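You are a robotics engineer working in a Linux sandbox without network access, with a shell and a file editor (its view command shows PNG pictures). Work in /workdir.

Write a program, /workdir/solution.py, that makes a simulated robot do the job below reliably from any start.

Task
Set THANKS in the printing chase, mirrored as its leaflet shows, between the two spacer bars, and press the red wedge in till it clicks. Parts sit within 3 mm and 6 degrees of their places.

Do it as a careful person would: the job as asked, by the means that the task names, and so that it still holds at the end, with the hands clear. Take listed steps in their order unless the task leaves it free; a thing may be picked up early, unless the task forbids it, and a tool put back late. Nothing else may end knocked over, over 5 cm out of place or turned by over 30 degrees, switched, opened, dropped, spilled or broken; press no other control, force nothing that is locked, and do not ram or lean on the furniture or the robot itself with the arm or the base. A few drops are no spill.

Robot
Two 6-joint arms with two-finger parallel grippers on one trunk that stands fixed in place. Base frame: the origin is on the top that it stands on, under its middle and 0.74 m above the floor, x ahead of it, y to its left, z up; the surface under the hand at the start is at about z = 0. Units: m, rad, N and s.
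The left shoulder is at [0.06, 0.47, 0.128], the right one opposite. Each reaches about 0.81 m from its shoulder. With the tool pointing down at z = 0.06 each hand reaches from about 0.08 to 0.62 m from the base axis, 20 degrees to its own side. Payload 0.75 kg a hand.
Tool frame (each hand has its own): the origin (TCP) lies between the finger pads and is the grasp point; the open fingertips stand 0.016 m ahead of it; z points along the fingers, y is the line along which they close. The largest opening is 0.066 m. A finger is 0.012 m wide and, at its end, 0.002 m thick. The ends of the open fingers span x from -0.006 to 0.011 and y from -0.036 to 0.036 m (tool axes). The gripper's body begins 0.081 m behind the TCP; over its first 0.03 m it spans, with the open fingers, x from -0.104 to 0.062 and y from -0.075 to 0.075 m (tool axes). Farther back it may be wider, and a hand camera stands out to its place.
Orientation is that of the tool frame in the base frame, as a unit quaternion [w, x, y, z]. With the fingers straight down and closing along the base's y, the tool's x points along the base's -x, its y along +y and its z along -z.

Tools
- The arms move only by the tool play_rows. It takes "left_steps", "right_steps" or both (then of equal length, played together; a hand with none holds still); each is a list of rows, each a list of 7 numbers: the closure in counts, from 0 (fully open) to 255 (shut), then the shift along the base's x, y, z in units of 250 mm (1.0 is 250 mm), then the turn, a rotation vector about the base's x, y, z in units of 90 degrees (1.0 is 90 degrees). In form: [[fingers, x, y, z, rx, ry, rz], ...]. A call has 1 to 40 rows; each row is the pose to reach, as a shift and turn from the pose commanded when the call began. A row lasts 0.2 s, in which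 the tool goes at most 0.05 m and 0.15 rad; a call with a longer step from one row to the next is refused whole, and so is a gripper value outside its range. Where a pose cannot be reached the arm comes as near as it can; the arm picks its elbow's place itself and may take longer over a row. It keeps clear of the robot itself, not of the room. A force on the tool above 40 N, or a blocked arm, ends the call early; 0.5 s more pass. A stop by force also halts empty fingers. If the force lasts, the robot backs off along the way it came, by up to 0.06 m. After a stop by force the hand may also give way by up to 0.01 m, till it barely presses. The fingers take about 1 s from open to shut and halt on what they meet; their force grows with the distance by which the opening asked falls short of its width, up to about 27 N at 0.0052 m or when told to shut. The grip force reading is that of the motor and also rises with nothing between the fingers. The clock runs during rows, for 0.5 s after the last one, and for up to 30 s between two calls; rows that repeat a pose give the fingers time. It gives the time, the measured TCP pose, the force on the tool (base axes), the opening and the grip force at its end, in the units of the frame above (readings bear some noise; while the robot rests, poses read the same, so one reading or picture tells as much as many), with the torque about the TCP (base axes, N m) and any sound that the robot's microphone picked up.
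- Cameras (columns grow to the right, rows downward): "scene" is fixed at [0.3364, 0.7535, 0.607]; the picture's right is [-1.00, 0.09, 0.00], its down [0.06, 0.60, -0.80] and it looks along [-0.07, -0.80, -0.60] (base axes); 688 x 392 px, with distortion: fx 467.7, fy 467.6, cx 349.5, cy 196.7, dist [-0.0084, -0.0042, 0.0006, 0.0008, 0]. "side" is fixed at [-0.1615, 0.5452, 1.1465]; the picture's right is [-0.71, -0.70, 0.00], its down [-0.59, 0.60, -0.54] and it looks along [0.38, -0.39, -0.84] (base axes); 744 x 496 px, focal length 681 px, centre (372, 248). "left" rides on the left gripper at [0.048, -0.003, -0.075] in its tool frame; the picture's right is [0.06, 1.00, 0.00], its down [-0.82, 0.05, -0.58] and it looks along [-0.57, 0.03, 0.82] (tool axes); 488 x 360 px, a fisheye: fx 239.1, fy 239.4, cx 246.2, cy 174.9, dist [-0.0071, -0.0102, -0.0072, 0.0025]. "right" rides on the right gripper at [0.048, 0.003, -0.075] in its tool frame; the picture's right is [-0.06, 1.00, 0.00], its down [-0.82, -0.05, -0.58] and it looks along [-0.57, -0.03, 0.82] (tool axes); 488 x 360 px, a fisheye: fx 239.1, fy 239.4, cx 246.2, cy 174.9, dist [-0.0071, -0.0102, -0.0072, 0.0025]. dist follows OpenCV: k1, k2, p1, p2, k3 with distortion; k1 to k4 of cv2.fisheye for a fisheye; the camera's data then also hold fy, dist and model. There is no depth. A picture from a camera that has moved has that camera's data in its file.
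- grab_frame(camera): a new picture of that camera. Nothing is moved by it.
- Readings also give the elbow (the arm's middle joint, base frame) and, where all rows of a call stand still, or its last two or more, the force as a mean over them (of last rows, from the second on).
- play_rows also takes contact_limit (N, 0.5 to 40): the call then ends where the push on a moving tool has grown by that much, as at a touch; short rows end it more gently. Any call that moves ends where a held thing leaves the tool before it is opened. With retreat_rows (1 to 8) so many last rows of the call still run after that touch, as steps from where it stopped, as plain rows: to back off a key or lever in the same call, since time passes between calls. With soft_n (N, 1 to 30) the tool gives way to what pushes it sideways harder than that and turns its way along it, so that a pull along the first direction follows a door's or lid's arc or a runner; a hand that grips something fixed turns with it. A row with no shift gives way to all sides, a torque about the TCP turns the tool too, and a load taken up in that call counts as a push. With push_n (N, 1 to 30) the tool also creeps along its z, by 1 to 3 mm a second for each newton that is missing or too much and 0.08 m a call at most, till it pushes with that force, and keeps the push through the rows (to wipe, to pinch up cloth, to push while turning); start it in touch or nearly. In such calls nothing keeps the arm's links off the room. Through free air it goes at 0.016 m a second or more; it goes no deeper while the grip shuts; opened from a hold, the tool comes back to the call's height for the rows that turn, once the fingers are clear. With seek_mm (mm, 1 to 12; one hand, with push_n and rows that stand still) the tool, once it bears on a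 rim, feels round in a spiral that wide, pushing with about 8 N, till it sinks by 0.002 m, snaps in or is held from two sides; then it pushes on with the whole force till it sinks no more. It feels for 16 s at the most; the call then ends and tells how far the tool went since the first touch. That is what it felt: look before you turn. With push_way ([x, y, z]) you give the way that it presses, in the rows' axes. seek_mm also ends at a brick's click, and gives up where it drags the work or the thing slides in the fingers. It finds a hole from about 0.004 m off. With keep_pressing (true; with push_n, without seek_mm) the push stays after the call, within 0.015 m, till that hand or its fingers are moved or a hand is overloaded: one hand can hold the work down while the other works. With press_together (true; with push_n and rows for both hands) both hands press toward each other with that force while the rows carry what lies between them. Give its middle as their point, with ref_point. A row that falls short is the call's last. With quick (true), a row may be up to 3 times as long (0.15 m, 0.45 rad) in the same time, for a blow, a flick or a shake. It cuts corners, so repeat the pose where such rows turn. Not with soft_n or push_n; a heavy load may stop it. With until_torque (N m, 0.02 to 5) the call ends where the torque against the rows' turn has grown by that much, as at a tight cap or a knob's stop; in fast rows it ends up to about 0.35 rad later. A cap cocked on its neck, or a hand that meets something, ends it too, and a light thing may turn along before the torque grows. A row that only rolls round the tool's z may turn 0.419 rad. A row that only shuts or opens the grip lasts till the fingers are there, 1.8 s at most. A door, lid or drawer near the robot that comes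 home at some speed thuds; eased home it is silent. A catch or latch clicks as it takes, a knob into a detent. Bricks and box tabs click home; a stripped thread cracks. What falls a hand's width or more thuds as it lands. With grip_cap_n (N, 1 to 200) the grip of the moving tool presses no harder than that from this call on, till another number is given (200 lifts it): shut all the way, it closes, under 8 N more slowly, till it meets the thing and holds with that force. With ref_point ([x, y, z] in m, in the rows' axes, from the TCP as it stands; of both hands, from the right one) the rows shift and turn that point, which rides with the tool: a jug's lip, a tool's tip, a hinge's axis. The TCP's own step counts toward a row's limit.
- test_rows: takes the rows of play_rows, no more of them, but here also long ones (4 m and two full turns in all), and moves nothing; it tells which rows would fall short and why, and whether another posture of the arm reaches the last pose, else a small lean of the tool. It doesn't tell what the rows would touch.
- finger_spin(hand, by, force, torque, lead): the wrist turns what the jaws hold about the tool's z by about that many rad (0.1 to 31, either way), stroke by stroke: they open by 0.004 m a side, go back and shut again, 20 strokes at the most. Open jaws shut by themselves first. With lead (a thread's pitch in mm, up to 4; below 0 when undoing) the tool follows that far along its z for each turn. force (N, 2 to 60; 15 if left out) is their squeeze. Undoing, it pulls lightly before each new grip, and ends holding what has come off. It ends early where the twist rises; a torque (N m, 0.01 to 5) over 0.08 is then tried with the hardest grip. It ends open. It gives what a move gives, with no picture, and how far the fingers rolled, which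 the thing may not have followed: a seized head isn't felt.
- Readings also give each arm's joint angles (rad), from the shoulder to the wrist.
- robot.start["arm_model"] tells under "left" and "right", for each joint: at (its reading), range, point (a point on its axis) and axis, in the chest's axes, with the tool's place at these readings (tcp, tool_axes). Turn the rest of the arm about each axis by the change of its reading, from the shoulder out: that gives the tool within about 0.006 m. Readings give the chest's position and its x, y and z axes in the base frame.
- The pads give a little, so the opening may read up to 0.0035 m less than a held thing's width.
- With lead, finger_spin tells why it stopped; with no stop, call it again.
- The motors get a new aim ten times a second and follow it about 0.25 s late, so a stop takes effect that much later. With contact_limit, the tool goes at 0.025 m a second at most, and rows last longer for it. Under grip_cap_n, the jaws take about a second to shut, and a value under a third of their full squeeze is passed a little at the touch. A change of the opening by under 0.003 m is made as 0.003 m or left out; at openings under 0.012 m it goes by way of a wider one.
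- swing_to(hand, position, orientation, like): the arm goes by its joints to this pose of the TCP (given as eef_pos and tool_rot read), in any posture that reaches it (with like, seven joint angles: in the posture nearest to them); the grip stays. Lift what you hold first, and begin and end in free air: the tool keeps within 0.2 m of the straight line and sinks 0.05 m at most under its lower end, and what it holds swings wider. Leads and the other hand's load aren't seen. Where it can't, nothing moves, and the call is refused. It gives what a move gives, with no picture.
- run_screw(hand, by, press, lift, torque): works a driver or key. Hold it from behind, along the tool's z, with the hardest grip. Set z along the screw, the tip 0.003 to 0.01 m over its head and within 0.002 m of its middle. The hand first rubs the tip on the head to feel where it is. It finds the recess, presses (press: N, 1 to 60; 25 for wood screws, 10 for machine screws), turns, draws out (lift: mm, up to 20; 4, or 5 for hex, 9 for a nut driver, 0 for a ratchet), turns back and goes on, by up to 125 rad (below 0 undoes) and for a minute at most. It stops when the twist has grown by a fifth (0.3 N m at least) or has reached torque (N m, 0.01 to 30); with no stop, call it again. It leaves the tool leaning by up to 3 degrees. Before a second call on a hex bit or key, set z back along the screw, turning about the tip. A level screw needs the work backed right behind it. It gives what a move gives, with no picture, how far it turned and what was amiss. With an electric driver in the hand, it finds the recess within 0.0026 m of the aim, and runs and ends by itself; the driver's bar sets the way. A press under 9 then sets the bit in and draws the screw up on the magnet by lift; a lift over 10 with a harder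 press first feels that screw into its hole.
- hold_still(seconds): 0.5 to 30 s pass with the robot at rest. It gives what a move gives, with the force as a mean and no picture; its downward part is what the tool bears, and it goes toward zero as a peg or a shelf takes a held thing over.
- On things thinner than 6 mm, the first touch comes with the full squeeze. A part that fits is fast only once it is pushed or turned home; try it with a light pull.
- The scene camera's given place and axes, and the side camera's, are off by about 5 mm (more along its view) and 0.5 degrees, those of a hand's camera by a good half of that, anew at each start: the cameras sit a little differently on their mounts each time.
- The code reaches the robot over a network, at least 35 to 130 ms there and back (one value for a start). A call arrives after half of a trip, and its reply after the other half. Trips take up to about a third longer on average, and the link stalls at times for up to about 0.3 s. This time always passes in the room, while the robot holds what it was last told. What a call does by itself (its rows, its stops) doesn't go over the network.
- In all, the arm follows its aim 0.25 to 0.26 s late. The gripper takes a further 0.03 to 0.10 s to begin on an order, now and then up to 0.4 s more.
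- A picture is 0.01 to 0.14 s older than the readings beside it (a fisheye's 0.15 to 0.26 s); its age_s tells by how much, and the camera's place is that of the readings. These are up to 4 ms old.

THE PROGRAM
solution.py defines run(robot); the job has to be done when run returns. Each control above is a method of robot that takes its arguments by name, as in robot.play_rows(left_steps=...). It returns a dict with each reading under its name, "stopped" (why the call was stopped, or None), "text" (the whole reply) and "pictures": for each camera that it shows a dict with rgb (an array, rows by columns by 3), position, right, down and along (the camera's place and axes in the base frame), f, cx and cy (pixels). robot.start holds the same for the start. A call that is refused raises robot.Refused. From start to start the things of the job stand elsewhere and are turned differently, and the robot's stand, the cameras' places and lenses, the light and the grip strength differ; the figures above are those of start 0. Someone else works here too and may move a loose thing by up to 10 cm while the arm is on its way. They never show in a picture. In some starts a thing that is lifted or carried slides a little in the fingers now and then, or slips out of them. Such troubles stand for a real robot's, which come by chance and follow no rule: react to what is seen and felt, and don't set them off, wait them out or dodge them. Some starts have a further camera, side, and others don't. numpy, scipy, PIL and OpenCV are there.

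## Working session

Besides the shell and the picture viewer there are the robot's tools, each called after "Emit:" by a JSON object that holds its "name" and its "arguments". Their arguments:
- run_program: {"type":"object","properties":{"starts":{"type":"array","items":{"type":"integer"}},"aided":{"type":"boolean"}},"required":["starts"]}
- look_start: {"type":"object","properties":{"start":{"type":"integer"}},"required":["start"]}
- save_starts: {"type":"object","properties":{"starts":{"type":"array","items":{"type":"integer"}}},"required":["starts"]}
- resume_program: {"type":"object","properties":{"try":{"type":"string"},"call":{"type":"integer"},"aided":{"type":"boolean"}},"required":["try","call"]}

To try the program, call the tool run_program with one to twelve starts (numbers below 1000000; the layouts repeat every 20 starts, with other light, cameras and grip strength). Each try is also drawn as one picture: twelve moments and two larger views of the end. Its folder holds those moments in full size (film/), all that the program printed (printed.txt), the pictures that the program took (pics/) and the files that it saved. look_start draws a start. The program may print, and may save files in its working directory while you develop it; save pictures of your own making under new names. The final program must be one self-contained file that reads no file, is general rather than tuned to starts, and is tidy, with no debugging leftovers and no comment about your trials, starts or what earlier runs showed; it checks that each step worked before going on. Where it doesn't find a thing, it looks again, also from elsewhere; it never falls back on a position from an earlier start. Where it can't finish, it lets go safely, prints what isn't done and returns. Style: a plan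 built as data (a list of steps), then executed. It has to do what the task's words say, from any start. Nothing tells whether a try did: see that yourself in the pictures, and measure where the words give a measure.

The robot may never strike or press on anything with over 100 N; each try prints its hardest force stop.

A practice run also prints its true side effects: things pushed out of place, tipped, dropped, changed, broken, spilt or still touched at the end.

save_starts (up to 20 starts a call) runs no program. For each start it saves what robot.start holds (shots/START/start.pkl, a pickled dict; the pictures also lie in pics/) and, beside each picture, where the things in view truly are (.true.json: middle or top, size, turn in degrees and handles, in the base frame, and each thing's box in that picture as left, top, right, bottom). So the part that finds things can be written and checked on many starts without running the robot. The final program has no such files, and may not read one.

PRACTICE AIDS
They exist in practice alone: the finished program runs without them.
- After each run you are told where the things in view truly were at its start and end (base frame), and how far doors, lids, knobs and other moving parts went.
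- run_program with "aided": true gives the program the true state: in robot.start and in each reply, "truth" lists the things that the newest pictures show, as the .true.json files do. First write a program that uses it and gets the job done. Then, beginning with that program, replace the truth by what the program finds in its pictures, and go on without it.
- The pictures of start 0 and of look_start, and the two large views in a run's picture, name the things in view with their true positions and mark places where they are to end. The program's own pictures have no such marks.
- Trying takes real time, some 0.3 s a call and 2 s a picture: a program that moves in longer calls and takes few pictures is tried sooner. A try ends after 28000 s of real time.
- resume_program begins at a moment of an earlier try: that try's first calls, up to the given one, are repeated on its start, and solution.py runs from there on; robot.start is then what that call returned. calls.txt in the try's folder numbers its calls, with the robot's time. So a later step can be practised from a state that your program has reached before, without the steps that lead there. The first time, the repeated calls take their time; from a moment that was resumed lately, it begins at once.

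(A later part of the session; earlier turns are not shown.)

```bash
cd /workdir; cat src/c_arm.py
```

```text
# ---------------------------------------------------------------- moving an arm

class Setback(Exception):
    """A step did not go as meant; it can be tried afresh."""


DOWN = pose(turn=np.diag([-1., 1, -1]))   # the tool pointing down, closing along y
OPEN = 66 * MM
CLEAR = 46 * MM                           # a height above everything that lies about
HAND_BODY = np.array([(x, y * side, -81) for x, y in ((-104, 40), (62, 40), (0, 75)) for side in (1, -1)]) * MM


def pointing(x, y, z, yaw, tilt=(0, 0, 0)):
    """The tool's pose with its fingertips at x, y, z, tilted from straight down about its own axes."""
    return flat(x, y, z, yaw) @ DOWN @ pose(turn=rot(tilt)) @ pose(-TIP)


def shifted(G, x=0., y=0., z=0.):
    return pose((x, y, z)) @ G


def backed(G, distance):
    return G @ pose((0, 0, -distance))


class Arm:
    """Steers a hand to true poses, allowing for the joints' friction and sag."""
    PLAY = np.array([3.3, 11.5, 3.5, 1.8, 0, 3.5]) * 1e-3   # how far a joint trails its aim, rad
    DROOP = np.array([0, 2.7, 2.4, 0, 0, 0]) * 1e-3         # rad per N m of the arm's weight
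    ROW_UNITS = np.repeat([.25, np.pi / 2], 3)

    def __init__(self, robot, world, hand):
        self.robot, self.world, self.hand, self.chain = robot, world, hand, world.chains[hand]
        self.side = 1 if hand == 'left' else -1
        self.closure, self.held, self.held_width, self.clicked = 0, None, 0., False
        self.read(robot.start)
        self.aim = self.bearing(self.q)

    def bearing(self, q):
        """The aim at which the joints bear the arm's weight at q."""
        return q - self.DROOP * self.chain.load(q)

    def read(self, reply):
        angles = np.array(reply[self.hand + '_joint angles'])[Chain.JOINTS]
        q = self.chain.solve(read_pose(reply, self.hand), angles)
        self.q = angles if q is None else q
        self.width, self.force = reply[self.hand + '_width'], np.array(reply[self.hand + '_force'])

    @property
    def tool(self):
        return self.world.frame(self.hand, self.q)[0]

    def look(self):
        picture = self.robot.grab_frame(camera=self.hand)['pictures'][self.hand]
        q = self.chain.solve(camera_pose(picture) @ inv(self.world.mounts[self.hand]), self.q)
        self.q = self.q if q is None else q
        view = View(picture, self.hand, self.q, self.width, self.world.mount(self.hand))
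        self.world.advance(view)
        return view

    def joints(self, goal, margin=.1):
        """Joint angles for goal that keep this margin from their limits, or None."""
        seed = self.chain.zero.copy()
        seed[5] += np.sign(self.chain.axes[5, 2]) * wrap(yaw_of(goal[:, 1:]) - yaw_of(self.chain.home[:, 1:]))
        q = self.world.joints_for(self.hand, goal, seed)
        if q is None:
            return None
        q[5] = wrap(q[5])
        low, high = self.chain.range.T
        elbow_bent = q[2] > .5 + margin
        return q if elbow_bent and (q > low + margin).all() and (q < high - margin).all() else None

    def path(self, start, goal, pace):
        """Joint poses from joints start to goal, easing in and out; the lowest point goes straight."""
        end = self.joints(goal, margin=0)
        if end is None:
            raise Setback(f"a place is out of the {self.hand} arm's reach")
        origin = self.world.frame(self.hand, start)[0]
        step, path = gap(goal, origin), []
        n = int(max(norm(step[:3]) / pace, norm(step[3:]) / .065, np.abs(end - start).sum() / .14)) + 1
        for t in (1 - np.cos(np.pi * np.arange(1, n + 1) / n)) / 2:
            between = start + t * (end - start)
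            G = pose(origin[:3, 3] + t * step[:3], self.world.frame(self.hand, between)[0][:3, :3])
            height = (1 - t) * self.lowest(origin) + t * self.lowest(goal)
            q = self.world.joints_for(self.hand, self.at_height(G, height), between)
            path.append(between if q is None else q)

    def rows(self, aims):
        origin = self.chain.forward(self.aim)[0]
        steps = np.array([gap(self.chain.forward(aim)[0], origin) for aim in aims])
        for last, turn in zip(steps[:, 3:], steps[1:, 3:]):
            if norm(turn - last) > np.pi:  # a turn beyond half a circle goes on the same way round
                turn *= 1 - 2 * np.pi / norm(turn)
        return {self.hand + '_steps': [[self.closure, *step.tolist()] for step in steps / self.ROW_UNITS]}

    def reaches(self, goal):
        """Whether the arm gets to goal without meeting the robot itself."""
        if self.joints(goal) is None or self.joints(backed(goal, .04)) is None:
            return False
        path = self.path(self.q, backed(goal, .04), .05)
        aims = [*path[::len(path) // 12 + 1], path[-1], self.joints(goal)]
        return 'fall short' not in self.robot.test_rows(**self.rows(aims))['text']

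    def send(self, aims, **options):
        """Play these joint aims as rows; a call that ends early or loses the load is a setback."""
        try:
            reply = self.robot.play_rows(**self.rows(aims), **options)
        except self.robot.Refused as refusal:
            self.aim = self.bearing(self.q)
            raise Setback(f'a move was refused: {refusal}')
        self.read(reply)
        if self.held and self.held.shape is WEDGE:
            self.clicked |= any(sound in str(reply.get('heard')) for sound in ('snap', 'click'))
        fault = reply['stopped'] or ('out of reach' in reply['text'] and 'out of reach')
        self.aim = self.bearing(self.q) if fault or options else aims[-1]
        if self.held and self.width < self.held_width - 4 * MM:
            part, self.held = self.held, None
            part.lose(self.tool @ part.local)
            raise Setback(f'{part.name} slipped out of the {self.hand} hand')
        if fault and not options:
            raise Setback(f'the {self.hand} arm stopped: {fault}')

    def follow(self, path, touching):
        """Play joint poses, each aimed ahead by the joints' play, and learn from what is left over."""
        anchor, lead, aims = self.q, self.aim - self.bearing(self.q), []
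        start, gain = self.q, .7 if norm(path[-1] - self.q) > .15 else .4
        for q in path:
            moving = np.abs(q - anchor) > 1.5e-3
            lead, anchor = np.where(moving, self.PLAY * np.sign(q - anchor), lead), np.where(moving, q, anchor)
            if not aims:
                aims.append(self.bearing(start) + lead)
            aims.append(self.bearing(q) + lead)
        self.send(aims + aims[-1:])
        if not touching and self.force[2] < 5.5:
            found = self.aim - self.bearing(self.q)
            expected = np.where(anchor != start, lead, np.clip(found, -self.PLAY, self.PLAY))
            self.aim = self.aim + gain * np.clip(expected - found, -.03, .03)

    def move(self, goal, pace=25 * MM, touching=False):
        path = self.path(self.q, goal, pace)
        for leg in np.array_split(path, len(path) // 26 + 1):
            self.follow(leg, touching)

    def miss(self, goal):
        """How far the fingertips, and things a little beside them, are from goal."""
        error = gap(goal, self.tool)
        return max(norm(error[:2]), .6 * abs(error[2]), .05 * norm(error[3:]))

    def settle(self, goal, within, tries, pace=5 * MM, touching=False):
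        for _ in range(tries):
            if self.miss(goal) > within:
                aligned = norm(gap(goal, self.tool)[3:]) < .5 * DEG
                self.move(pose(goal[:3, 3], self.tool[:3, :3]) if aligned else goal, pace, touching)

    def grip(self, width):
        self.closure = int(np.clip(round(255 * (1 - width / OPEN)), 0, 255))
        self.send([self.aim] * 2)

    def press(self, force):
        """Push along the fingers with this force, then take the push off."""
        self.send([self.aim] * 10, push_n=force)
        G = self.chain.forward(self.aim)[0]
        x, y, z, w = Rotation.from_matrix(G[:3, :3]).as_quat().tolist()
        self.read(self.robot.swing_to(hand=self.hand, position=G[:3, 3].tolist(), orientation=[w, x, y, z],
                                      like=np.insert(self.aim, 2, 0).tolist()))

    def lowest(self, G):
        """The height of the lowest point of the hand and what it holds, with the tool at G."""
        load = apply(self.held.local, self.held.shape.corners) if self.held else []
        return apply(G, [TIP, *HAND_BODY, *load])[:, 2].min()

    def at_height(self, G, height):
        return shifted(G, z=height - self.lowest(G))

    def rise(self, height=CLEAR):
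        goal = self.at_height(self.tool, height)
        for _ in range(3):
            if self.lowest(self.tool) < height - 4 * MM:
                self.move(goal, 8 * MM)

    def travel(self, goal, height=CLEAR):
        """Go to goal over everything on the table, turning well away from the leaflet."""
        self.rise(height)
        above = self.at_height(goal, max(height, self.lowest(goal)))
        end = self.joints(above, margin=0)
        if end is not None and np.abs(end - self.q)[3:].max() > 1:
            half = self.world.frame(self.hand, (self.q + end) / 2)[0]
            half[:3, 3] = (self.tool[:3, 3] + above[:3, 3]) / 2
            half[0, 3] = np.clip(half[0, 3], .22, .33)
            self.move(self.at_height(half, max(height, self.lowest(half))))
        self.move(above)
        if above[2, 3] > goal[2, 3] + MM:
            self.move(goal, 8 * MM)

    def park(self):
        spot = pointing(.25, .34 * self.side, .17, -self.side * np.pi / 2)
        if norm(self.tool[:3, 3] - spot[:3, 3]) > 20 * MM:
            self.travel(spot, .09)
```

```bash
cd /workdir; sed -n 1,290p src/d_job.py
```

```text
# ---------------------------------------------------------------- choosing grips

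SYMMETRIC = ('H', 'N', 'S', 'bar', 'wedge')
HANDLE = np.array([(0, 0, 29), (22, 7, 5)]) * MM  # middle and half size of what is gripped of the wedge
Grip = collections.namedtuple('Grip', 'cost arm local size opening')


def first(pair):
    return pair[0]


def clearance(points, bodies):
    """The least distance of points from bodies; below zero inside one."""
    least = 1.
    for shape, G in bodies:
        beyond = np.abs(apply(inv(G), points)[:, None] - shape.middles) - shape.halves
        least = min(least, (norm(np.maximum(beyond, 0), axis=2) + np.minimum(beyond.max(2), 0)).min())
    return least


@functools.cache
def finger_points(opening):
    return np.array([(x, side * (opening / 2 / MM + out), 16 - up)
                     for up in (0, 4, 8, 13, 19, 26, 36) for x in np.linspace(-1.3 - .36 * up, 8.8 + .2 * up, 4)
                     for out in (0, 2 + .44 * up) for side in (1, -1)]) * MM


def crowding(G, opening, bodies):
    """A cost for how near the hand at G comes to the table, to bodies and to the leaning leaflet."""
    fingers, body = apply(G, finger_points(opening)), apply(G, HAND_BODY)
    room = min(clearance(fingers, bodies), fingers[:, 2].min() - FLOOR)
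    leaflet = (body[:, 0] - .47 - .55 * body[:, 2]).max()
    return (3 * max(0, 2.5 * MM - room) + .2 * max(0, leaflet) + max(0, 40 * MM - body[:, 2].min())
            + max(0, 30 * MM - clearance(body, bodies))) / MM


def holds(part):
    """Ways to grip a part: a cost, the tool's pose in the part's axes and the width gripped."""
    middle, half = HANDLE if part.name == 'wedge' else (part.shape.middles[0], part.shape.halves[0])
    depth = {'bar': 6.5, 'wedge': 6}.get(part.name, 7.5) * MM
    offsets = {'bar': (36, 45, 0, -36), 'wedge': (0,)}.get(part.name, (0, 4, -4))
    for axis, sign, lean in itertools.product(range(3), (1, -1), np.arange(-180, 180, 15) * DEG):
        closing = sign * np.eye(3)[axis]
        way = rot(closing * lean) @ ((1, 0, 0) if axis == 2 else (0, 0, -1))
        across = np.cross(closing, way)
        tips = middle + way * (depth - (half / (np.abs(way) + 1e-9)).min())
        for k, offset in enumerate(offsets):
            place = tips + offset * MM * (across * (1, 0, 0) if part.name == 'bar' else across)
            if 2 * half[axis] < OPEN - 12 * MM:
                yield .4 * k + (axis != 1), pose(place, np.c_[across, closing, way]) @ pose(-TIP), 2 * half[axis]


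def tilts(shape, held):
    """The tool's tilts that let a part, held so, come to rest; the more upright, the less the cost."""
    for lean in np.arange(-50, 36, 5) * DEG:
        up = (pointing(0, 0, 0, 0, (0, lean, 0)) @ held)[2, :3]
        slant = np.arccos(min(1, np.abs(up).max()))
        if slant < (4 if shape is BAR else 16) * DEG:
            yield 25 * (1 - round(up[2])) + slant / (8 * DEG) + abs(lean), (0, lean, 0)


# ---------------------------------------------------------------- finding things

# How far a part may be from where it is thought to be: shifts, then turns.
RESTING = np.array([6 * MM, 6 * MM, 2 * MM, .3 * DEG, .3 * DEG, 10 * DEG])
FALLEN = np.repeat([10 * MM, 12 * DEG], 3)
FALLEN_BAR = FALLEN * (1, 1, 1, .1, 1, 1)
SEATED = np.array([1.5 * MM, 1.5 * MM, .3 * MM, .2 * DEG, .2 * DEG, 2 * DEG])
HELD = np.array([2 * MM, 1.5 * MM, 1.2 * MM, .7 * DEG, .7 * DEG, 1 * DEG])
HELD_BAR = np.array([1.5 * MM, 1.5 * MM, 1 * MM, .7 * DEG, 3 * DEG, 1 * DEG])
SLID = np.array([6 * MM, 1.5 * MM, 5 * MM, .7 * DEG, 10 * DEG, 1 * DEG])
FIXED = np.full(6, 1e-6)


def in_axes(spread, turn):
    """A spread given along outer axes, along those of a part that is turned so."""
    return np.sqrt(spread.reshape(2, 3) ** 2 @ turn[:3, :3] ** 2).ravel()


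def rolled(G):
    """The poses of a bar at G on each of its four faces."""
    return [spun(BAR, G, (k * np.pi / 2, 0, 0)) for k in range(4)]


class Finder:
    """Reads the places of the chase and the parts from pictures."""

    def __init__(self, world):
        self.world, self.chase = world, world.chase

    def spot_chase(self, view):
        world, camera = self.world, self.world.camera(view)[0]
        yaws = np.round(world.x[world.PLACE[2]] / (5 * DEG) + np.arange(-4, 5)) * 5 * DEG
        hits = [view.search(camera, CHASE, z, (.33, .33, .33), yaws, cell=2 * MM)[0] for z in (.005, .02, .035)]
        was, self.chase.on = self.chase.on, 'chase'
        if self.chase in world.observe(view, {self.chase: FIXED}, reaches=WIDE, seed=max(hits, key=first)[1], fingers=True):
            return True
        self.chase.on = was
        return False

    def sightings(self, view, name, floor):
        """Where a letter or a bar seems to stand upright on this floor, as (merit, pose)."""
        camera = self.world.camera(view)[0]
        if name == 'bar':
            hits = view.search(camera, BAR, floor + .016, (1, 0, -1), np.arange(-90, 90, 4) * DEG, 2)
            return [(score - .6, G) for score, G in hits]
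        yaws = np.arange(-180, 0 if name in SYMMETRIC else 180, 10) * DEG
        return [(score - .68, G) for score, G in view.search(camera, LETTERS[name], floor + .023, WOOD_TINT, yaws)]

    def survey(self, view):
        """Find the loose parts in a picture."""
        world, eye = self.world, self.world.camera(view)[0][:2, 3]
        hits = [(merit, name, G) for name in (*LETTERS, 'bar') for merit, G in self.sightings(view, name, FLOOR)]
        before, spreads = {p: (p.on, p.local) for p in world.parts}, {}
        for merit, name, G in sorted(hits, key=first, reverse=True):
            free = [p for p in world.parts if p.name == name and p.on in ('table', None) and p not in spreads]
            taken = [(p.shape, world.where(p)) for p in world.parts if p in spreads or p.on == 'chase']
            near = G[0, 3] < .5 and norm(G[:2, 3] - eye) < .25
            if merit > 0 and free and near and clearance(apply(G, [free[0].shape.centre]), taken) > 2 * MM:
                part = min(free, key=lambda p: norm(p.local[:2, 3] - G[:2, 3]) if p.on else 15 * MM)
                part.on, part.local, spreads[part] = 'table', G, in_axes(RESTING, G)
        seen = world.observe(view, spreads, reaches=(10, 6, 4, 3))
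        for part in world.parts:
            if part not in seen:
                part.on, part.local = before[part]
        for part in world.parts:
            if part.doubtful and (part.on is None or part in seen) or part.on is None and part.name == 'wedge':
                self.rummage(view, part)

    def rummage(self, view, part):
        """Look for a part that may lie in any way, by its colour and where it was last."""
        shape, camera, known = part.shape, self.world.camera(view)[0], np.zeros_like(view.hidden)
        for other in self.world.parts:
            if other is not part and other.on in ('table', 'chase') and other.shape.hues == shape.hues:
                known |= cv2.dilate(view.silhouette(camera, other.shape, self.world.where(other)), None)
        covers = [view.cover(camera, shape, lie, patch) for patch in view.patches(shape, known) for lie in lies(shape)]
        seeds = [G for score, G in sorted(covers, key=first, reverse=True)[:6] if score > (.5 if part.doubtful else .7)]
        if part.name in LETTERS:
            seeds += [spun(shape, G, np.pi * G[2, :3]) for G in seeds]
        if part.doubtful:
            floors = () if part.name == 'wedge' else (BED * MM, RIM * MM, (BED + GLYPH_TOP) * MM)
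            seeds += [G for floor in floors for merit, G in self.sightings(view, part.name, floor) if merit > -.1]
            seeds.append(part.local)
        self.measure(view, part, seeds)

    def measure(self, view, part, seeds):
        """Fit a loose part from the best of these poses; gives whether the picture confirms it."""
        world, before, options = self.world, (part.on, part.local), []
        others, fallen = world.bodies(part), FALLEN_BAR if part.name == 'bar' else FALLEN

        def attempt(G, spread, handicap):
            part.on, part.local = 'table', G
            fit = world.fit(view, {part: spread}, reaches=WIDE)
            quality, G = fit.quality.get(part, 0), fit.poses[part]
            if quality > GOOD_FIT and clearance(apply(G, [part.shape.centre]), others) > 3 * MM:
                options.append((quality - handicap, G, spread))
            return G

        for G in seeds:
            if part.doubtful and part.name != 'wedge':
                G = attempt(G, fallen, .12)
            G = rested(part.shape, G, world.floor_under(G))
            attempt(G, in_axes(RESTING, G), 0)
            if part.doubtful and part.name == 'wedge':
                attempt(G, fallen, .25)
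        if not options:
            part.on, part.local = before
            return False
        _, part.local, spread = max(options, key=first)
        world.observe(view, {part: spread})
        if part.name == 'bar':  # its faces look alike; the grip will tell which is up
            part.local = max(rolled(part.local), key=lambda G: G[2, 2])
        part.doubtful = spread is fallen or part.local[2, 2] < .9
        return True

    def trace_slide(self, view, part):
        """Take up a new pose of a held part if the picture clearly speaks for it."""
        world, before = self.world, part.local
        best = world.fit(view, {part: in_axes(HELD, before)}).quality.get(part, 0) + .15, before
        for x, z, pitch in ((0, 0, 0), (0, 4, 0), (5, 2, 0), (-5, 2, 0), (0, 2, 12), (0, 2, -12)):
            if best[0] < .8:
                part.local = pose(PINCH + np.array([x, 0, z]) * MM, rot((0, pitch * DEG, 0))) @ pose(-PINCH) @ before
                fit = world.fit(view, {part: in_axes(SLID, before)}, reaches=WIDE)
                best = max(best, (fit.quality.get(part, 0), fit.poses[part]), key=first)
        part.local = best[1] if best[0] > GOOD_FIT else before

    def watch(self, arm):
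        """Measure the chase, what is in it and what the hand holds; gives what was seen."""
        view, spreads = arm.look(), {self.chase: FIXED}
        for part in self.world.parts:
            if part.on == 'chase':
                part.local, spreads[part] = rested(part.shape, part.local, BED * MM), SEATED
        if arm.held:
            if arm.held.name in LETTERS:
                self.trace_slide(view, arm.held)
            spreads[arm.held] = in_axes(HELD_BAR if arm.held.name == 'bar' else HELD, arm.held.local)
        return self.world.observe(view, spreads)


# ---------------------------------------------------------------- the job

class Job:
    def __init__(self, robot):
        self.world = World(robot.start)
        self.arms = {hand: Arm(robot, self.world, hand) for hand in ('left', 'right')}
        self.chase, self.finder = self.world.chase, Finder(self.world)

    def use(self, arm):
        for other in self.arms.values():
            if other is not arm:
                other.park()
        return arm

    def holder(self):
        return next((arm for arm in self.arms.values() if arm.held), None)

    def locked(self):
        return any(arm.clicked for arm in self.arms.values())

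    def filled(self, place):
        return any(part.place == place for part in self.world.parts)

    def lies_at(self, part, place):
        """Whether a part lies at place in the chase, but for the slack that the wedge takes up."""
        G = inv(self.world.where(self.chase)) @ self.world.where(part)
        x, y, z = G[:3, 3] / MM - (*place, BED)
        folds = 2 if part.name in SYMMETRIC else 1
        turn = wrap(folds * (yaw_of(G) + np.pi / 2)) / folds
        return (-3 if self.locked() else -10) < x < 3 and abs(y) < 4 and z < 3 and abs(turn) < 8 * DEG and G[2, 2] > .99

    # -- looking

    def find_chase(self, arm):
        middle = arm.side * self.world.x[self.world.PLACE[1]]
        for x, y in ((.33, .04), (.33, .1), (.33, -.02), (.25, 0)):
            arm.travel(pointing(x, arm.side * max(0, middle + y), .13, 0), .1)
            view = arm.look()
            self.world.observe(view, {}, reaches=(16, *WIDE), fingers=True)
            if self.finder.spot_chase(view):
                return
        raise Setback('the chase was not found')

    def hover(self, x, y, z):
        """Bring the nearer hand, open, over a spot."""
        arm = self.use(self.arms['left' if y > 0 else 'right'])
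        arm.travel(pointing(np.clip(x, .22, .37), arm.side * max(.03, abs(y)), z, -arm.side * np.pi / 2))
        arm.grip(OPEN)
        return arm

    def locate(self, name):
        """The loose part of this name that is to be taken next, looked for where need be."""
        parts, middle = [p for p in self.world.parts if p.name == name and not p.place], self.world.x[self.world.PLACE[1]]
        parts = [p for p in parts if p.doubtful] or parts
        spots = [(x, y + middle, .15) for x, y in SPOTS]
        for x, y in (part.local[:2, 3] for part in parts if part.on is None and part.local[0, 3] > 0):
            spots = [(x, y, .11), (x - .03, y + .05 * np.sign(y), .09),
                     *sorted(spots, key=lambda spot: np.hypot(spot[0] - x, spot[1] - y))]
        while not any(p.on == 'table' for p in parts):
            if not spots:
                parts[0].doubtful = True
                raise Setback(f'{name} was not found')
            self.finder.survey(self.hover(*spots.pop(0)).look())
        return min((p for p in parts if p.on == 'table'), key=lambda p: abs(p.local[1, 3] - middle))

    def refit(self, arm, part):
        """Measure a resting part again from close by."""
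        view, before = arm.look(), part.local
        if not self.finder.measure(view, part, rolled(before)[:2] if part.name == 'bar' else [before]):
            part.lose(before, doubtful=bool(part.misses))
            part.misses[arm.hand] += 1
            self.finder.survey(view)
        if part.on is None or norm(gap(part.local, before) * np.repeat([1, .04], 3)) > 15 * MM:
            raise Setback(f'{part.name} is not where it was')

    # -- handling

    def slot_for(self, arm, part, held, place):
        """A pose in the chase at place to which this arm can bring a part held so, or None."""
        chase, options = self.world.where(self.chase), []
        for yaw in (-90,) if part.name in LETTERS else (-90, 90):
            slot = flat(place[0] * MM, place[1] * MM, BED * MM, yaw * DEG)
            if held[2, 2] < -np.cos(12 * DEG) and abs(held[1, 1]) > .9 and not part.doubtful:
                q = arm.joints(shifted(chase @ slot @ inv(held), z=.04), margin=.12)
                options += [] if q is None else [(abs(q[5]), slot)]
        return min(options, key=first)[1] if options else None

    def choose_grip(self, part, place):
        G, bodies, options = part.local, self.world.bodies(), []
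```

```bash
cd /workdir; sed -n 290,560p src/d_job.py
```

```text
        G, bodies, options = part.local, self.world.bodies(), []
        for cost, local, size in holds(part):
            goal = G @ local
            if goal[2, 2] > -.6:
                continue
            tightness, opening = min((crowding(goal, size + spare, bodies) + .5 * k, size + spare)
                                     for k, spare in enumerate((12 * MM, 7 * MM)))
            aside = 5 + min(map(first, tilts(part.shape, inv(local))), default=99)
            for arm in self.arms.values():
                q = arm.joints(goal) if tightness < 40 else None
                if q is not None:
                    direct = self.slot_for(arm, part, inv(local), place) is not None
                    total = cost + tightness + .3 * abs(q[5]) + 3 * (1 + goal[2, 2]) + aside * (not direct)
                    options.append(Grip(total + 2 * part.misses[arm.hand], arm, local, size, opening))
        for grip in sorted(options, key=first)[:40]:
            if self.use(grip.arm).reaches(G @ grip.local):
                return grip
        part.lose(G)
        raise Setback(f'{part.name} is out of reach')

    def pick(self, part, grip):
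        arm = grip.arm
        arm.rise()
        arm.grip(OPEN)
        arm.travel(backed(part.local @ grip.local, .04))
        self.refit(arm, part)
        arm.grip(grip.opening)
        arm.settle(backed(part.local @ grip.local, 15 * MM), 1.5 * MM, 3, 8 * MM)
        self.refit(arm, part)
        goal = part.local @ grip.local
        arm.settle(backed(goal, 14 * MM), 1.2 * MM, 3)
        arm.settle(goal, .9 * MM, 4)
        if arm.miss(goal) < 3 * MM:
            arm.grip(0)
        if not -4.5 * MM < arm.width - grip.size < 2 * MM:
            arm.grip(grip.opening)
            part.lose(part.local)
            part.misses[arm.hand] += 1
            raise Setback(f'{part.name} was missed')
        if part.name == 'bar' and arm.width > 13.8 * MM:
            part.local = rolled(part.local)[1]
        arm.held, arm.held_width = part, arm.width
        part.on, part.local = arm.hand, inv(arm.tool) @ part.local
        arm.rise()

    def release(self, arm, on, spare):
        part, arm.held = arm.held, None
        G = inv(self.world.frame(on)[0]) @ arm.tool @ part.local
        part.on, part.local = on, rested(part.shape, G, BED * MM if on == 'chase' else FLOOR)
        arm.grip(arm.width + spare)
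        arm.rise(50 * MM)
        arm.grip(OPEN)

    def set_down(self, arm):
        """Set the held part, as upright as may be, on the bare table where both hands reach."""
        part, others, options = arm.held, self.world.bodies(), []
        middle, corners = self.world.x[self.world.PLACE[1]], apply(part.local, part.shape.corners)
        rim = apply(part.local, part.shape.points[::5])
        for (cost, tilt), yaw in itertools.product(tilts(part.shape, part.local), np.arange(4) * np.pi / 2):
            turned = pointing(0, 0, 0, yaw, tilt)
            heading = (turned @ part.local)[1, 0]
            cost += 2 * (1 + (heading if part.name in LETTERS else -abs(heading)))
            for x, y in itertools.product((.22, .19), np.arange(-.06, .07, .02)):
                G = arm.at_height(shifted(turned, *((x, y) - apply(turned, corners).mean(0)[:2])), MM)
                beside_trays = np.abs(apply(G, corners)[:, 1] - middle).max() - .12
                total = (cost + 10 * abs(y) + 20 * (.22 - x) + 300 * max(0, beside_trays) * (x > .2)
                         + 300 * max(0, .025 - clearance(apply(G, rim), others)) + crowding(G, arm.width + 8 * MM, others))
                options.append((total, G))
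        G = next((G for _, G in sorted(options, key=first) if arm.reaches(G)), None)
        if G is None:
            raise Setback(f'there is no room to set {part.name} down')
        arm.travel(shifted(G, z=CLEAR))
        self.finder.watch(arm)
        arm.settle(arm.at_height(G, MM), MM, 2, 8 * MM)
        self.release(arm, 'table', 8 * MM)
        part.doubtful = part.on is None or part.local[2, 2] < .9 or G[2, 2] > -.9

    def hand_over(self, arm):
        """Pass a bar that is held on its side to the other hand, which grips it upright."""
        part, other = arm.held, next(other for other in self.arms.values() if other is not arm)
        tilt = (other.side * np.pi / 4, 0, 0)
        self.use(arm).travel(pointing(.27, 0, .1, np.pi, tilt))
        G = arm.tool @ part.local
        along = np.copysign(70 * MM, -apply(inv(G), arm.tool[:3, 3])[0]) + apply(inv(G), arm.tool[:3, 3])[0]
        goal = backed(pointing(*apply(G, BAR.centre + (along, 0, 0)), 0, tilt), -2 * MM)
        other.grip(35 * MM)
        other.travel(backed(goal, .05))
        other.settle(goal, MM, 3, 8 * MM)
        other.grip(0)
        if other.width < 10 * MM:
            raise Setback('the bar was missed in the air')
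        arm.held, other.held, other.held_width = None, part, other.width
        part.on, part.local = other.hand, min(rolled(inv(other.tool) @ G), key=lambda held: held[2, 2])
        part.doubtful = True
        arm.grip(35 * MM)
        arm.move(backed(arm.tool, .05), 8 * MM)
        self.use(other)

    def fetch(self, name, place):
        """Get the part into a hand that can bring it to place; gives that arm and the slot."""
        for _ in range(8):
            if not self.holder():
                part = self.locate(name)
                self.pick(part, self.choose_grip(part, place))
            if self.holder().held.name == 'bar' and abs(self.holder().held.local[1, 2]) > .7:
                self.hand_over(self.holder())
            arm = self.holder()
            slot = self.slot_for(arm, arm.held, arm.held.local, place) if arm.held.name == name else None
            if slot is not None:
                return arm, slot
            self.set_down(arm)
        raise Setback(f'{name} could not be taken the right way')

    def insert(self, arm, slot, way):
        """Lead the held part into the chase by these offsets from its slot."""
        part, world = arm.held, self.world
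        # Bars and the wedge go in with the end under the camera first, as the other end shows better.
        mirror = -1 if part.name not in LETTERS and (slot @ inv(part.local))[1, 0] > 0 else 1

        def goal(x, y, z, tilt=0):
            step = np.array([x * MM, mirror * y * MM, z * MM, mirror * tilt * DEG, 0, 0])
            return world.where(self.chase) @ nudged(slot, step) @ inv(part.local)

        arm.travel(goal(*way[0][1:3], (CLEAR + .1 * part.shape.high[0]) / MM - BED))
        if self.chase not in self.finder.watch(arm):
            world.unsettle_chase(50 * MM)
            self.find_chase(arm)
            raise Setback('the chase is not where it was')
        for kind, *offset in way:
            if kind == 'look':
                arm.settle(goal(*offset), 1.2 * MM, 3)
                self.finder.watch(arm)
                arm.settle(goal(*offset), 1.2 * MM, 3)
            else:
                arm.settle(goal(*offset), .8 * MM, 2, 3 * MM, touching=True)
                world.unsettle_chase(.5 * MM)
            stuck = arm.tool[2, 3] - goal(*offset)[2, 3] > 6 * MM
            if kind == 'enter':
                self.finder.watch(arm)
                stuck = apply(arm.tool @ part.local, part.shape.corners[::2])[:, 2].max() > (RIM - 1.2) * MM
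            if stuck and not self.locked():
                part.doubtful = True
                raise Setback(f'{part.name} did not go in')

    # -- the steps

    def calibrate(self, hand):
        """Learn an arm's errors from pictures of its fingers and of the chase."""
        arm, world = self.use(self.arms[hand]), self.world
        self.find_chase(arm)
        x, y = world.x[world.PLACE[:2]]
        for dx, dy, z, yaw in ((0, .03, .09, -45), (0, .05, .08, -90), (0, .03, .09, -170),
                               (0, .2, .12, -90), (-.12, .03, .07, -90), (0, .08, .05, -90)):
            arm.travel(pointing(max(.21, x + dx), arm.side * max(.02, arm.side * y + dy), z, arm.side * yaw * DEG))
            world.observe(arm.look(), {self.chase: FIXED}, reaches=WIDE, fingers=True)

    def look_over(self, spots):
        """Look at these spots, given as x, and y from the chase."""
        for x, y in spots:
            self.finder.survey(self.hover(x, y + self.world.x[self.world.PLACE[1]], .15).look())

    def set_part(self, name, place, way):
        part = None if self.holder() else self.locate(name)
        if part and not part.doubtful and self.lies_at(part, place):
            part.on, part.local, part.place = 'chase', inv(self.world.where(self.chase)) @ part.local, place
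            return
        arm, slot = self.fetch(name, place)
        part = arm.held
        self.insert(arm, slot, way)
        part.place = place
        self.release(arm, 'chase', 5 * MM)
        if part not in self.finder.watch(arm) or not self.lies_at(part, place):
            self.inspect([part])

    def inspect(self, parts=None):
        """See that parts lie at their places; while they are loose, the others are to be set again."""
        if self.holder():
            self.set_down(self.holder())
        parts, (x, y) = parts or [p for p in self.world.parts if p.place], self.world.x[self.world.PLACE[:2]]
        for dx, dy in ((0, -.04), (0, .1), (-.05, -.09)):
            seen = self.finder.watch(self.hover(x + dx, y + dy, .08))
            parts = [p for p in parts if p not in seen or not self.lies_at(p, p.place)]
            if not parts:
                return
        for part in () if self.locked() else parts:
            part.lose(self.world.where(part))
        raise Setback('not seen in place: ' + ', '.join(p.name for p in parts))

    def lock(self, place, way):
        if not self.locked():
            arm, slot = self.fetch('wedge', place)
            self.insert(arm, slot, way)
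            for force in (25, 30):
                if not self.locked():
                    arm.press(force)
            if not self.locked():
                arm.held.doubtful = True
                raise Setback('the wedge did not click')
        for part in self.world.parts:
            if part.place:
                part.local[0, 3] = part.place[0] * MM
        if self.holder():
            self.holder().held.place = place
            self.release(self.holder(), 'chase', 8 * MM)

    def withdraw(self):
        if self.holder():
            self.set_down(self.holder())
        for arm in self.arms.values():
            arm.park()


# ---------------------------------------------------------------- the plan

WORD = 'SKNAHT'  # from the robot's left to its right
SPOTS = [(.33, .2), (.33, .28), (.22, .1), (.22, -.02), (.35, -.2), (.35, -.28), (.22, -.12), (.2, .26),
         (.37, .12), (.37, -.1), (.2, -.26), (.33, .38), (.33, -.38)]


def letter_place(name):
    before = WORD[:WORD.index(name)]
    return FAR - 34, SIDE - sum(GLYPHS[other][0] for other in before) - GLYPHS[name][0] / 2


# Ways into the chase: what is done at each offset (x, y, z in mm, tilt in degrees) from a part's place.
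# A long part is dipped in by one end, slid against the frame and then laid level.
FAR_BAR = [('look', -5, 4.5, 12), ('push', -5, 4.5, 8, 3.5), ('push', -5, -4.5, 8, 3.5),
           ('enter', -5, -2.5, 2), ('push', 1, 0, 2)]
BESIDE = [('look', -4, -4, 11), ('push', -4, -4, 4), ('push', .5, .5, 4)]
LAST = [('look', -4, -4, 11), ('push', -4, 3, 11), ('enter', -4, 1.5, 3.5), ('push', .5, 0, 4)]
NEAR_BAR = [('look', -12, 4.5, 11), ('push', -1, 4.5, 11), ('push', -7, 4.5, 11), ('push', -7, 4.5, 8, 3.5),
            ('push', -7, -4.5, 8, 3.5), ('enter', -7, -2.5, 3)]
LOCKING = [('look', -10, 4, 11), ('push', 6, 4, 11), ('push', 4, 4, 6.5, 7), ('push', 3, -5, 6.5, 7),
           ('enter', 1, -3, 0)]

Step = collections.namedtuple('Step', 'title action arguments')
PLAN = [
    Step('calibrate the left arm', Job.calibrate, ['left']),
    Step('look over the type', Job.look_over, [SPOTS[:3]]),
    Step('calibrate the right arm', Job.calibrate, ['right']),
    Step('look over the spacers', Job.look_over, [SPOTS[3:6]]),
    Step('set the far bar', Job.set_part, ['bar', (FAR - 7, 0), FAR_BAR]),
    *[Step(f'set {name}', Job.set_part, [name, letter_place(name), LAST if name == WORD[-1] else BESIDE])
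      for name in WORD],
    Step('set the near bar', Job.set_part, ['bar', (FAR - 61, 0), NEAR_BAR]),
    Step('check the loose forme', Job.inspect, []),
    Step('press the wedge in', Job.lock, [(FAR - 78, 0), LOCKING]),
    Step('check the locked forme', Job.inspect, []),
]
ATTEMPTS = 8  # setbacks that a step may have


def run(robot):
    job, todo, setbacks = Job(robot), list(PLAN), collections.Counter()
    while todo and setbacks[todo[0].title] < (1 if job.locked() and not job.holder() else ATTEMPTS):
        try:
            todo[0].action(job, *todo[0].arguments)
            todo.pop(0)
        except (Setback, robot.Refused) as setback:
            print(f'{todo[0].title}: {setback}')
            setbacks[todo[0].title] += 1
            todo = [step for step in PLAN if step in todo or step.action is Job.inspect and not job.locked()
                    or step.action is Job.set_part and not job.filled(step.arguments[1])]
    for _ in range(3):
        try:
            job.withdraw()
            break
        except (Setback, robot.Refused) as setback:
            print(f'withdraw: {setback}')
    print('Not done: ' + '; '.join(step.title for step in todo) if todo else 'Done.')
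```

```bash
cd /workdir; cat src/z_debug.py; for f in dev/build.sh dev/sub.py dev/sum.sh dev/ctx.sh dev/legib.py dev/resume.py dev/off.py dev/refit.py; do echo "=== $f"; cat $f; done; ls; ls dev; ls runs 2>/dev/null | tail -20
```

```text
# ======== debug harness
import pickle, traceback, time, os
np.set_printoptions(precision=2, suppress=True, linewidth=200)
_LOG = open('dbg.txt', 'w'); _CALLS = []; _VIEWS = []; _S = dict(n=0, truth=None)
def _p(*a): print(*a, file=_LOG, flush=True)
def _tr(*a):
    if a != _S.get('tr'): _p(*a)
    _S['tr'] = a
def _fmt(G): return '(%.1f %.1f %.1f y%.1f t%.1f)' % (*G[:3, 3] * 1e3, yaw_of(G) / DEG, np.arccos(min(1, abs(G[2, 2]))) / DEG)
def _wrap(cls, name, show):
    f = getattr(cls, name)
    def g(self, *a, **k):
        _p('>', name, show(self, *a, **k)); return f(self, *a, **k)
    setattr(cls, name, g); return f, g
_follow = Arm.follow
def _follow2(self, path, *a):
    q0, s0 = self.q, self.aim
    try: _follow(self, path, *a)
    finally:
        _CALLS.append(dict(h=self.hand, q0=q0, s0=s0, path=np.array(path), q1=self.q, s1=self.aim, held=bool(self.held)))
        e = gap(self.tool, self.world.frame(self.hand, path[-1])[0])
        _p('   c%d mv' % _S['n'], self.hand[0], len(path), _fmt(self.tool), 'err', e[:3] * 1e3, (e[3:] / DEG), 'F', self.force, 'w %.1f' % (self.width * 1e3), _held(self))
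def _held(arm):
    if not arm.held or not _S['truth']: return ''
    p = arm.held; G = arm.tool @ p.local; c = apply(G, p.shape.centre + [0, 0, .001 * (p.name in LETTERS)])
    ts = [t for t in _S['truth'] if (('letter ' + p.name.lower()) if p.name in LETTERS else p.name) in t['name']]
    if not ts: return ''
    t = min(ts, key=lambda t: norm(t['centre'] - c))
    return 'HELD %s d %s tilt %s est %.0f' % (p.name, np.round((t['centre'] - c) * 1e3).astype(int), t.get('tilt'), np.arccos(min(1, G[2, 2])) / DEG)
Arm.follow = _follow2
_send = Arm.send
def _send2(self, aims, **o):
    try: _send(self, aims, **o)
    finally:
        if np.ptp(np.array(aims), axis=0).max() == 0: _p('   c%d still' % _S['n'], self.closure, o, 'w %.1f' % (self.width * 1e3), _fmt(self.tool), self.force)
Arm.send = _send2
_sinit = Setback.__init__
def _sinit2(self, *a): _sinit(self, *a); _p('!! SETBACK', *a)
Setback.__init__ = _sinit2
_vinit = View.__init__
def _vinit2(self, picture, hand, q, width, mount):
    _vinit(self, picture, hand, q, width, mount); self.no = len(_VIEWS)
    _VIEWS.append(dict(pic=picture, hand=hand, q=q, width=width, call=_S['n'], truth=_S['truth']))
View.__init__ = _vinit2
_fit = World.fit
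def _fit2(self, view, spreads, **k):
    _VIEWS[view.no].setdefault('fits', []).append(dict(x=self.x.copy(), P=self.P.copy(), k=k, parts=[(p.name, p.on, p.local.copy(), spreads.get(p)) for p in self.parts + [self.chase]]))
    f = _fit(self, view, spreads, **k); out = []
    for p, q in f.quality.items():
        out.append('%s %.2f/%d' % (p.name if p else 'fing', q, len(f.matches[p][0])) + (' ' + (_fmt(f.poses[p]) if p is not self.chase else str(f.x[48:] * [1e3, 1e3, 1 / DEG])) if p else ''))
        if p and p.on == view.hand: out[-1] += ' =' + _fmt(inv(self.frame('chase', None, f.x)[0]) @ self.frame(p.on, view.q, f.x)[0] @ f.poses[p])
    _p('   c%d v%d' % (_S['n'], view.no), ' | '.join(out))
    im = cv2.resize(view.image[:, :, ::-1].clip(0, 255).astype(np.uint8), None, fx=2, fy=2, interpolation=cv2.INTER_CUBIC); C = self.camera(view, f.x)[0]
    for p, (loc, found, n, w) in f.matches.items():
        G = self.frame(p.on, view.q, f.x)[0] @ f.poses[p] if p else self.frame(view.hand, view.q, f.x)[0]
        uv = view.project(C, apply(G, loc)); r = ((uv - found) * n).sum(1)
        for u, rr, ww in zip(uv, r, w): cv2.circle(im, tuple(np.round((u + .5) * 2 - .5).astype(int).tolist()), 1, (0, 255, 0) if abs(rr) < 1 and ww > 0 else (255, 0, 255), -1)
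    cv2.imwrite('v%03d.jpg' % view.no, im)
    return f
World.fit = _fit2
for _n, _s in dict(pick=lambda s, p, g: (p.name, _fmt(p.local), g.arm.hand, _fmt(g.local), round(float(g.opening), 3), round(float(g.cost), 1)), set_down=lambda s, a: '', insert=lambda s, a, *r, **k: (a.held.name, a.hand),
                   inspect=lambda s, *a: [p.name for p in a[0]] if a else '', release=lambda s, a, *r, **k: _fmt(inv(s.world.where(s.chase)) @ a.tool @ a.held.local), locate=lambda s, n, *r, **k: n).items():
    _wrap(Job, _n, _s)
_run = run
class _Robot:
    def __init__(s, r): s.r = r; s.start = r.start; s.Refused = r.Refused
    def __getattr__(s, n):
        def f(**k):
            r = getattr(s.r, n)(**k); _S['n'] += 1
            ex = {k: v for k, v in r.items() if not (k.startswith(('left_', 'right_', 'chest', 'every row')) or 'allow a turn' in k or k in ('stopped', 'text', 'time_s', 'truth', 'pictures'))}
            if n not in ('grab_frame', 'test_rows') and (ex or r['stopped']): _p('   !! c%d' % _S['n'], n, r['stopped'], str(ex)[:300])
            if r.get('truth'):
                _S['truth'] = r['truth']
                ch = [t for t in r['truth'] if 'chase' in t['name']]
                if ch: _tr('      truth', ' '.join('%s(%d %d %d y%d t%d)' % (t['name'].replace('letter ', '')[:3], *np.round((np.array(t['centre']) - ch[0]['centre']) * 1e3 + [0, 0, 10]), t['yaw'], t['tilt']) for t in r['truth']
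                                        if any(w in t['name'] for w in ('letter', 'bar', 'wedge')) and abs(t['centre'][0] - ch[0]['centre'][0]) < .07 and abs(t['centre'][1] - ch[0]['centre'][1]) < .1), 'chase', ch[0]['centre'], ch[0]['yaw'])
            return r
        return f
_STATES = []; _RESUME = None
def _save(job, label):
    w = job.world
    _STATES.append(dict(call=_S['n'], label=label, x=w.x.copy(), P=w.P.copy(), last_q=dict(w.last_q), parts=[{k: v for k, v in vars(p).items() if k != 'shape'} for p in w.parts + [w.chase]],
                        arms=[dict(closure=a.closure, aim=a.aim, q=a.q, width=a.width, held_width=a.held_width, clicked=a.clicked, held=w.parts.index(a.held) if a.held else None) for a in job.arms.values()]))
def _stepper(f):
    def g(job, *a):
        ks = [k for k, s in enumerate(_FULL) if s.action.__name__ == f.__name__ and tuple(s.arguments) == a]
        if ks:
            k = ks[-1] if job.locked() else ks[0]; _save(job, k); _p('>> step', k, _FULL[k].title, 'call', _S['n'])
        return f(job, *a)
    g.__name__ = f.__name__
    return g
for _name in ('calibrate', 'look_over', 'set_part', 'inspect', 'lock'): setattr(Job, _name, _stepper(getattr(Job, _name)))
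PLAN[:] = [s._replace(action=getattr(Job, s.action.__name__)) for s in PLAN]; _FULL = list(PLAN)
_jinit = Job.__init__
def _jinit2(self, robot):
    if not _RESUME: return _jinit(self, robot)
    start, st = _RESUME; robot.start = start; _jinit(self, robot); w = self.world; _S['n'] = st['call']
    w.x, w.P, w.last_q = st['x'], st['P'], st['last_q']
    for p, d in zip(w.parts + [w.chase], st['parts']): vars(p).update(d)
    for a, d in zip(self.arms.values(), st['arms']): vars(a).update(d); a.held = None if d['held'] is None else w.parts[d['held']]
    del PLAN[:st['label']]
    for p in w.parts:
        if p.on == 'chase' and not p.place: p.place = min((s.arguments[1] for s in _FULL if s.action.__name__ == 'set_part' and s.arguments[0] == p.name), key=lambda pl: abs(pl[0] * MM - p.local[0, 3]))
Job.__init__ = _jinit2
def run(robot):
    robot = _Robot(robot)
    try: _run(robot)
    except Exception: traceback.print_exc(file=_LOG); print(traceback.format_exc()[-600:])
    finally:
        _LOG.flush(); pickle.dump(dict(states=_STATES, calls=_CALLS, views=_VIEWS, start={k: v for k, v in robot.start.items()}), open('log.pkl', 'wb'))
=== dev/build.sh
#!/bin/bash
cd /workdir
if [ "$1" = final ]; then cat src/a_geom.py src/b_view.py src/c_arm.py src/d_job.py > solution.py; else cat src/a_geom.py src/b_view.py src/c_arm.py src/d_job.py src/z_debug.py > solution.py; fi
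python -m py_compile solution.py && wc -l solution.py
=== dev/sub.py
def sub(p, pairs):
    p='/workdir/src/'+p; s=open(p).read()
    for a,b in pairs:
        assert s.count(a)==1,(p,a,s.count(a))
        s=s.replace(a,b)
    open(p,'w').write(s)
=== dev/sum.sh
#!/bin/bash
# sum.sh RUN... : setbacks, picks and slides of runs
for r in "$@"; do echo "== $r"; grep -E 'SETBACK|^> set_down|Traceback|Error|!! c' /workdir/runs/$r/dbg.txt | cut -c1-130 | uniq -c | head -${N:-24}; grep '   truth' /workdir/runs/$r/dbg.txt | tail -1 | cut -c12-300; done
=== dev/ctx.sh
#!/bin/bash
# ctx.sh RUN regex before after [nth]
awk '/truth/{if($0==last)next; last=$0; if(!ENVIRON["ALL"]){gsub(/[a-z] b\([^)]*\) /,"")}; sub(/ *truth/,"   T:")} {print}' /workdir/runs/$1/dbg.txt | sed -e 's/  */ /g' -e 's/\[ /[/g' | if [ -z "$ALL" ]; then sed -E 's/[SKNAHT] [01]\.[0-9]+\/[0-9]+ \([^)]*\) \| //g'; else cat; fi | if [ -n "$NOT" ]; then grep -v "$NOT"; else cat; fi > /tmp/ctx.txt
n=$(grep -n -E "$2" /tmp/ctx.txt | sed -n "${5:-1}p" | cut -d: -f1); a=$((n-$3)); [ $a -lt 1 ] && a=1
sed -n "${a},$((n+$4))p" /tmp/ctx.txt | cut -c1-${W:-200}
=== dev/legib.py
exec(open('/workdir/dev/refit.py').read().split("if __name__")[0])
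from multiprocessing import Pool
def one(run):
    L,W=load(run); out=[]
    for i,v in enumerate(L['views']):
        for fi,f0 in enumerate(v.get('fits',[])):
            if fi!=len(v['fits'])-1: continue
            view,sp=restore(W,v,f0)
            if not any(p.name in LETTERS for p in sp): continue
            f=W.fit(view,sp,**f0['k']); C=W.camera(view,f.x)[0]
            poses={p:W.frame(p.on,view.q,f.x)[0]@f.poses.get(p,p.local) for p in W.parts+[W.chase] if p.on in('table','chase',view.hand)}
            bodies=[(p.shape,G) for p,G in poses.items()]
            for p,q in f.quality.items():
                if p and p.name in LETTERS and q>.6:
                    view.last=(0,1); m=view.legibility(C,p.shape,poses[p],bodies)
                    t=[t for t in v['truth'] if t['name']=='letter %s block'%p.name.lower()]
                    if not t: continue
                    c=apply(poses[p],p.shape.centre); k=2 if p.name in SYMMETRIC else 1
                    ok=norm(c[:2]-t[0]['centre'][:2])<.016 and abs(wrap(k*(yaw_of(poses[p])-t[0]['yaw']*DEG)))<.5
                    out.append((ok,m,*view.last,q,p.name,p.on,run,i))
    return out
if __name__=='__main__':
    R=sum(Pool(6).map(one,sys.argv[1:]),[])
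    for ok in (True,False):
        a=sorted([r for r in R if r[0]==ok and r[3]<1],key=lambda r:r[1] if ok else -r[1]); print(ok,len(a),'undecided',len([r for r in R if r[0]==ok and r[3]==1]))
        if a: print(np.percentile([r[1] for r in a],[0,1,5,50,100]),np.percentile([r[2] for r in a],[0,1,5,50,100]))
        for r in a[:14]: print('  m %.2f own %.2f hid %.2f q %.2f'%r[1:5],*r[5:])
=== dev/resume.py
# resume.py RUN STEP : build solution.py that goes on from that step; prints the call number
import sys,pickle,base64,os
L=pickle.load(open(f'/workdir/runs/{sys.argv[1]}/log.pkl','rb')); st=[s for s in L['states'] if s['label']==int(sys.argv[2])][int(sys.argv[3]) if len(sys.argv)>3 else 0]
start={k:v for k,v in L['start'].items() if k not in('truth','text')}
start['pictures']={h:{k:v for k,v in p.items() if k!='rgb'} for h,p in start['pictures'].items()}
os.system('/workdir/dev/build.sh')
open('/workdir/solution.py','a').write('\nimport base64\n_RESUME = pickle.loads(base64.b64decode(%r))\n'%base64.b64encode(pickle.dumps((start,st))))
print('call',st['call'])
=== dev/off.py
import sys,pickle,time
exec(''.join(open('/workdir/src/%s.py'%n).read() for n in ('a_geom','b_view','c_arm','d_job')))
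np.set_printoptions(precision=3,suppress=True,linewidth=170)
def fmt(G): return '(%.1f %.1f %.1f y%.1f t%.1f)' % (*G[:3, 3] * 1e3, yaw_of(G) / DEG, np.arccos(np.clip(G[2, 2],-1,1)) / DEG)
def drawfit(W,view,f,sc=2):
    im=cv2.resize(view.image[:,:,::-1].clip(0,255).astype(np.uint8),None,fx=sc,fy=sc,interpolation=cv2.INTER_CUBIC); C=W.camera(view,f.x)[0]
    for p,(loc,found,n,w) in f.matches.items():
        G=W.frame(p.on,view.q,f.x)[0]@f.poses[p] if p else W.frame(view.hand,view.q,f.x)[0]
        uv=view.project(C,apply(G,loc)); r=((uv-found)*n).sum(1)
        for u,rr,ww in zip(uv,r,w): cv2.circle(im,tuple(np.round((u+.5)*sc-.5).astype(int).tolist()),1,(0,255,0) if abs(rr)<1 and ww>0 else (0,0,255),-1)
    return im
def mont(ims,n=2,name='/workdir/tmp/a.png'):
    ims=list(ims)
    while len(ims)%n: ims.append(ims[0]*0)
    cv2.imwrite(name,np.vstack([np.hstack(ims[i:i+n]) for i in range(0,len(ims),n)]))
=== dev/refit.py
# re-run the logged fits of runs with the current vision code: python dev/refit.py RUN...
exec(open('/workdir/dev/off.py').read())
def load(run):
    L=pickle.load(open(f'/workdir/runs/{run}/log.pkl','rb')); return L,World(L['start'])
def restore(W,v,f):
    W.x,W.P=f['x'].copy(),f['P'].copy(); sp={}
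    for p,(n,on,loc,s) in zip(W.parts+[W.chase],f['parts']):
        p.on,p.local=on,loc.copy()
        if s is not None: sp[p]=s
    return View(v['pic'],v['hand'],v['q'],v['width'],W.mount(v['hand'])),sp
if __name__=='__main__' and len(sys.argv)>1 and sys.argv[0].endswith('refit.py'):
    Q=collections.defaultdict(list); pics={}
    for run in sys.argv[2:]:
        L,W=load(run)
        for i,v in enumerate(L['views']):
            if 'fits' not in v: continue
            view,sp=restore(W,v,v['fits'][0]); f=W.fit(view,sp,**v['fits'][0]['k']); pics[run,i]=drawfit(W,view,f)
            for p,q in f.quality.items():
                if p and len(f.matches[p][0])>25:
                    Q[('letter' if p.name in LETTERS else p.name)+'-'+('held' if p.on==view.hand else p.on)].append((q,np.arccos(min(1,abs(f.poses[p][2,2])))/DEG,f.poses[p][2,3]*1e3,(run,i),p.name))
    for k,a in sorted(Q.items()):
        a.sort(key=lambda t:t[0]); b=np.array([t[:3] for t in a]); print(k,len(a),'q',np.percentile(b[:,0],[0,10,50]),'tilt',np.percentile(b[:,1],[50,100]),'z %.1f'%np.median(b[:,2]),[t[3][0][4:]+':%d%s'%(t[3][1],t[4][0]) for t in a[:4]])
    mont([pics[t[3]][:640,150:830] for k in sys.argv[1].split(',') for t in Q[k][:4//len(sys.argv[1].split(','))]])
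__pycache__
dev
pics
runs
shots
solution.py
src
src_v1
src_v2
start0
tmp
build.sh
ctx.sh
e10.py
e11.py
e2.py
e3.py
e4.py
e5.py
e6.py
e7.py
e8.py
e9.py
explib.py
kin.py
legib.py
lockview.sh
off.py
refit.py
resume.py
show.sh
slides.py
sub.py
sum.sh
tail.sh
truth_at.py
vis.py
019_start2
019_start4
019_start5
019_start6
019_start7
019_start9
020_start2
021_start5
022_start5
023_start5
024_start5
025_start5
026_start5
027_start5
028_start1
028_start2
028_start5
028_start6
028_start7
028_start8
```

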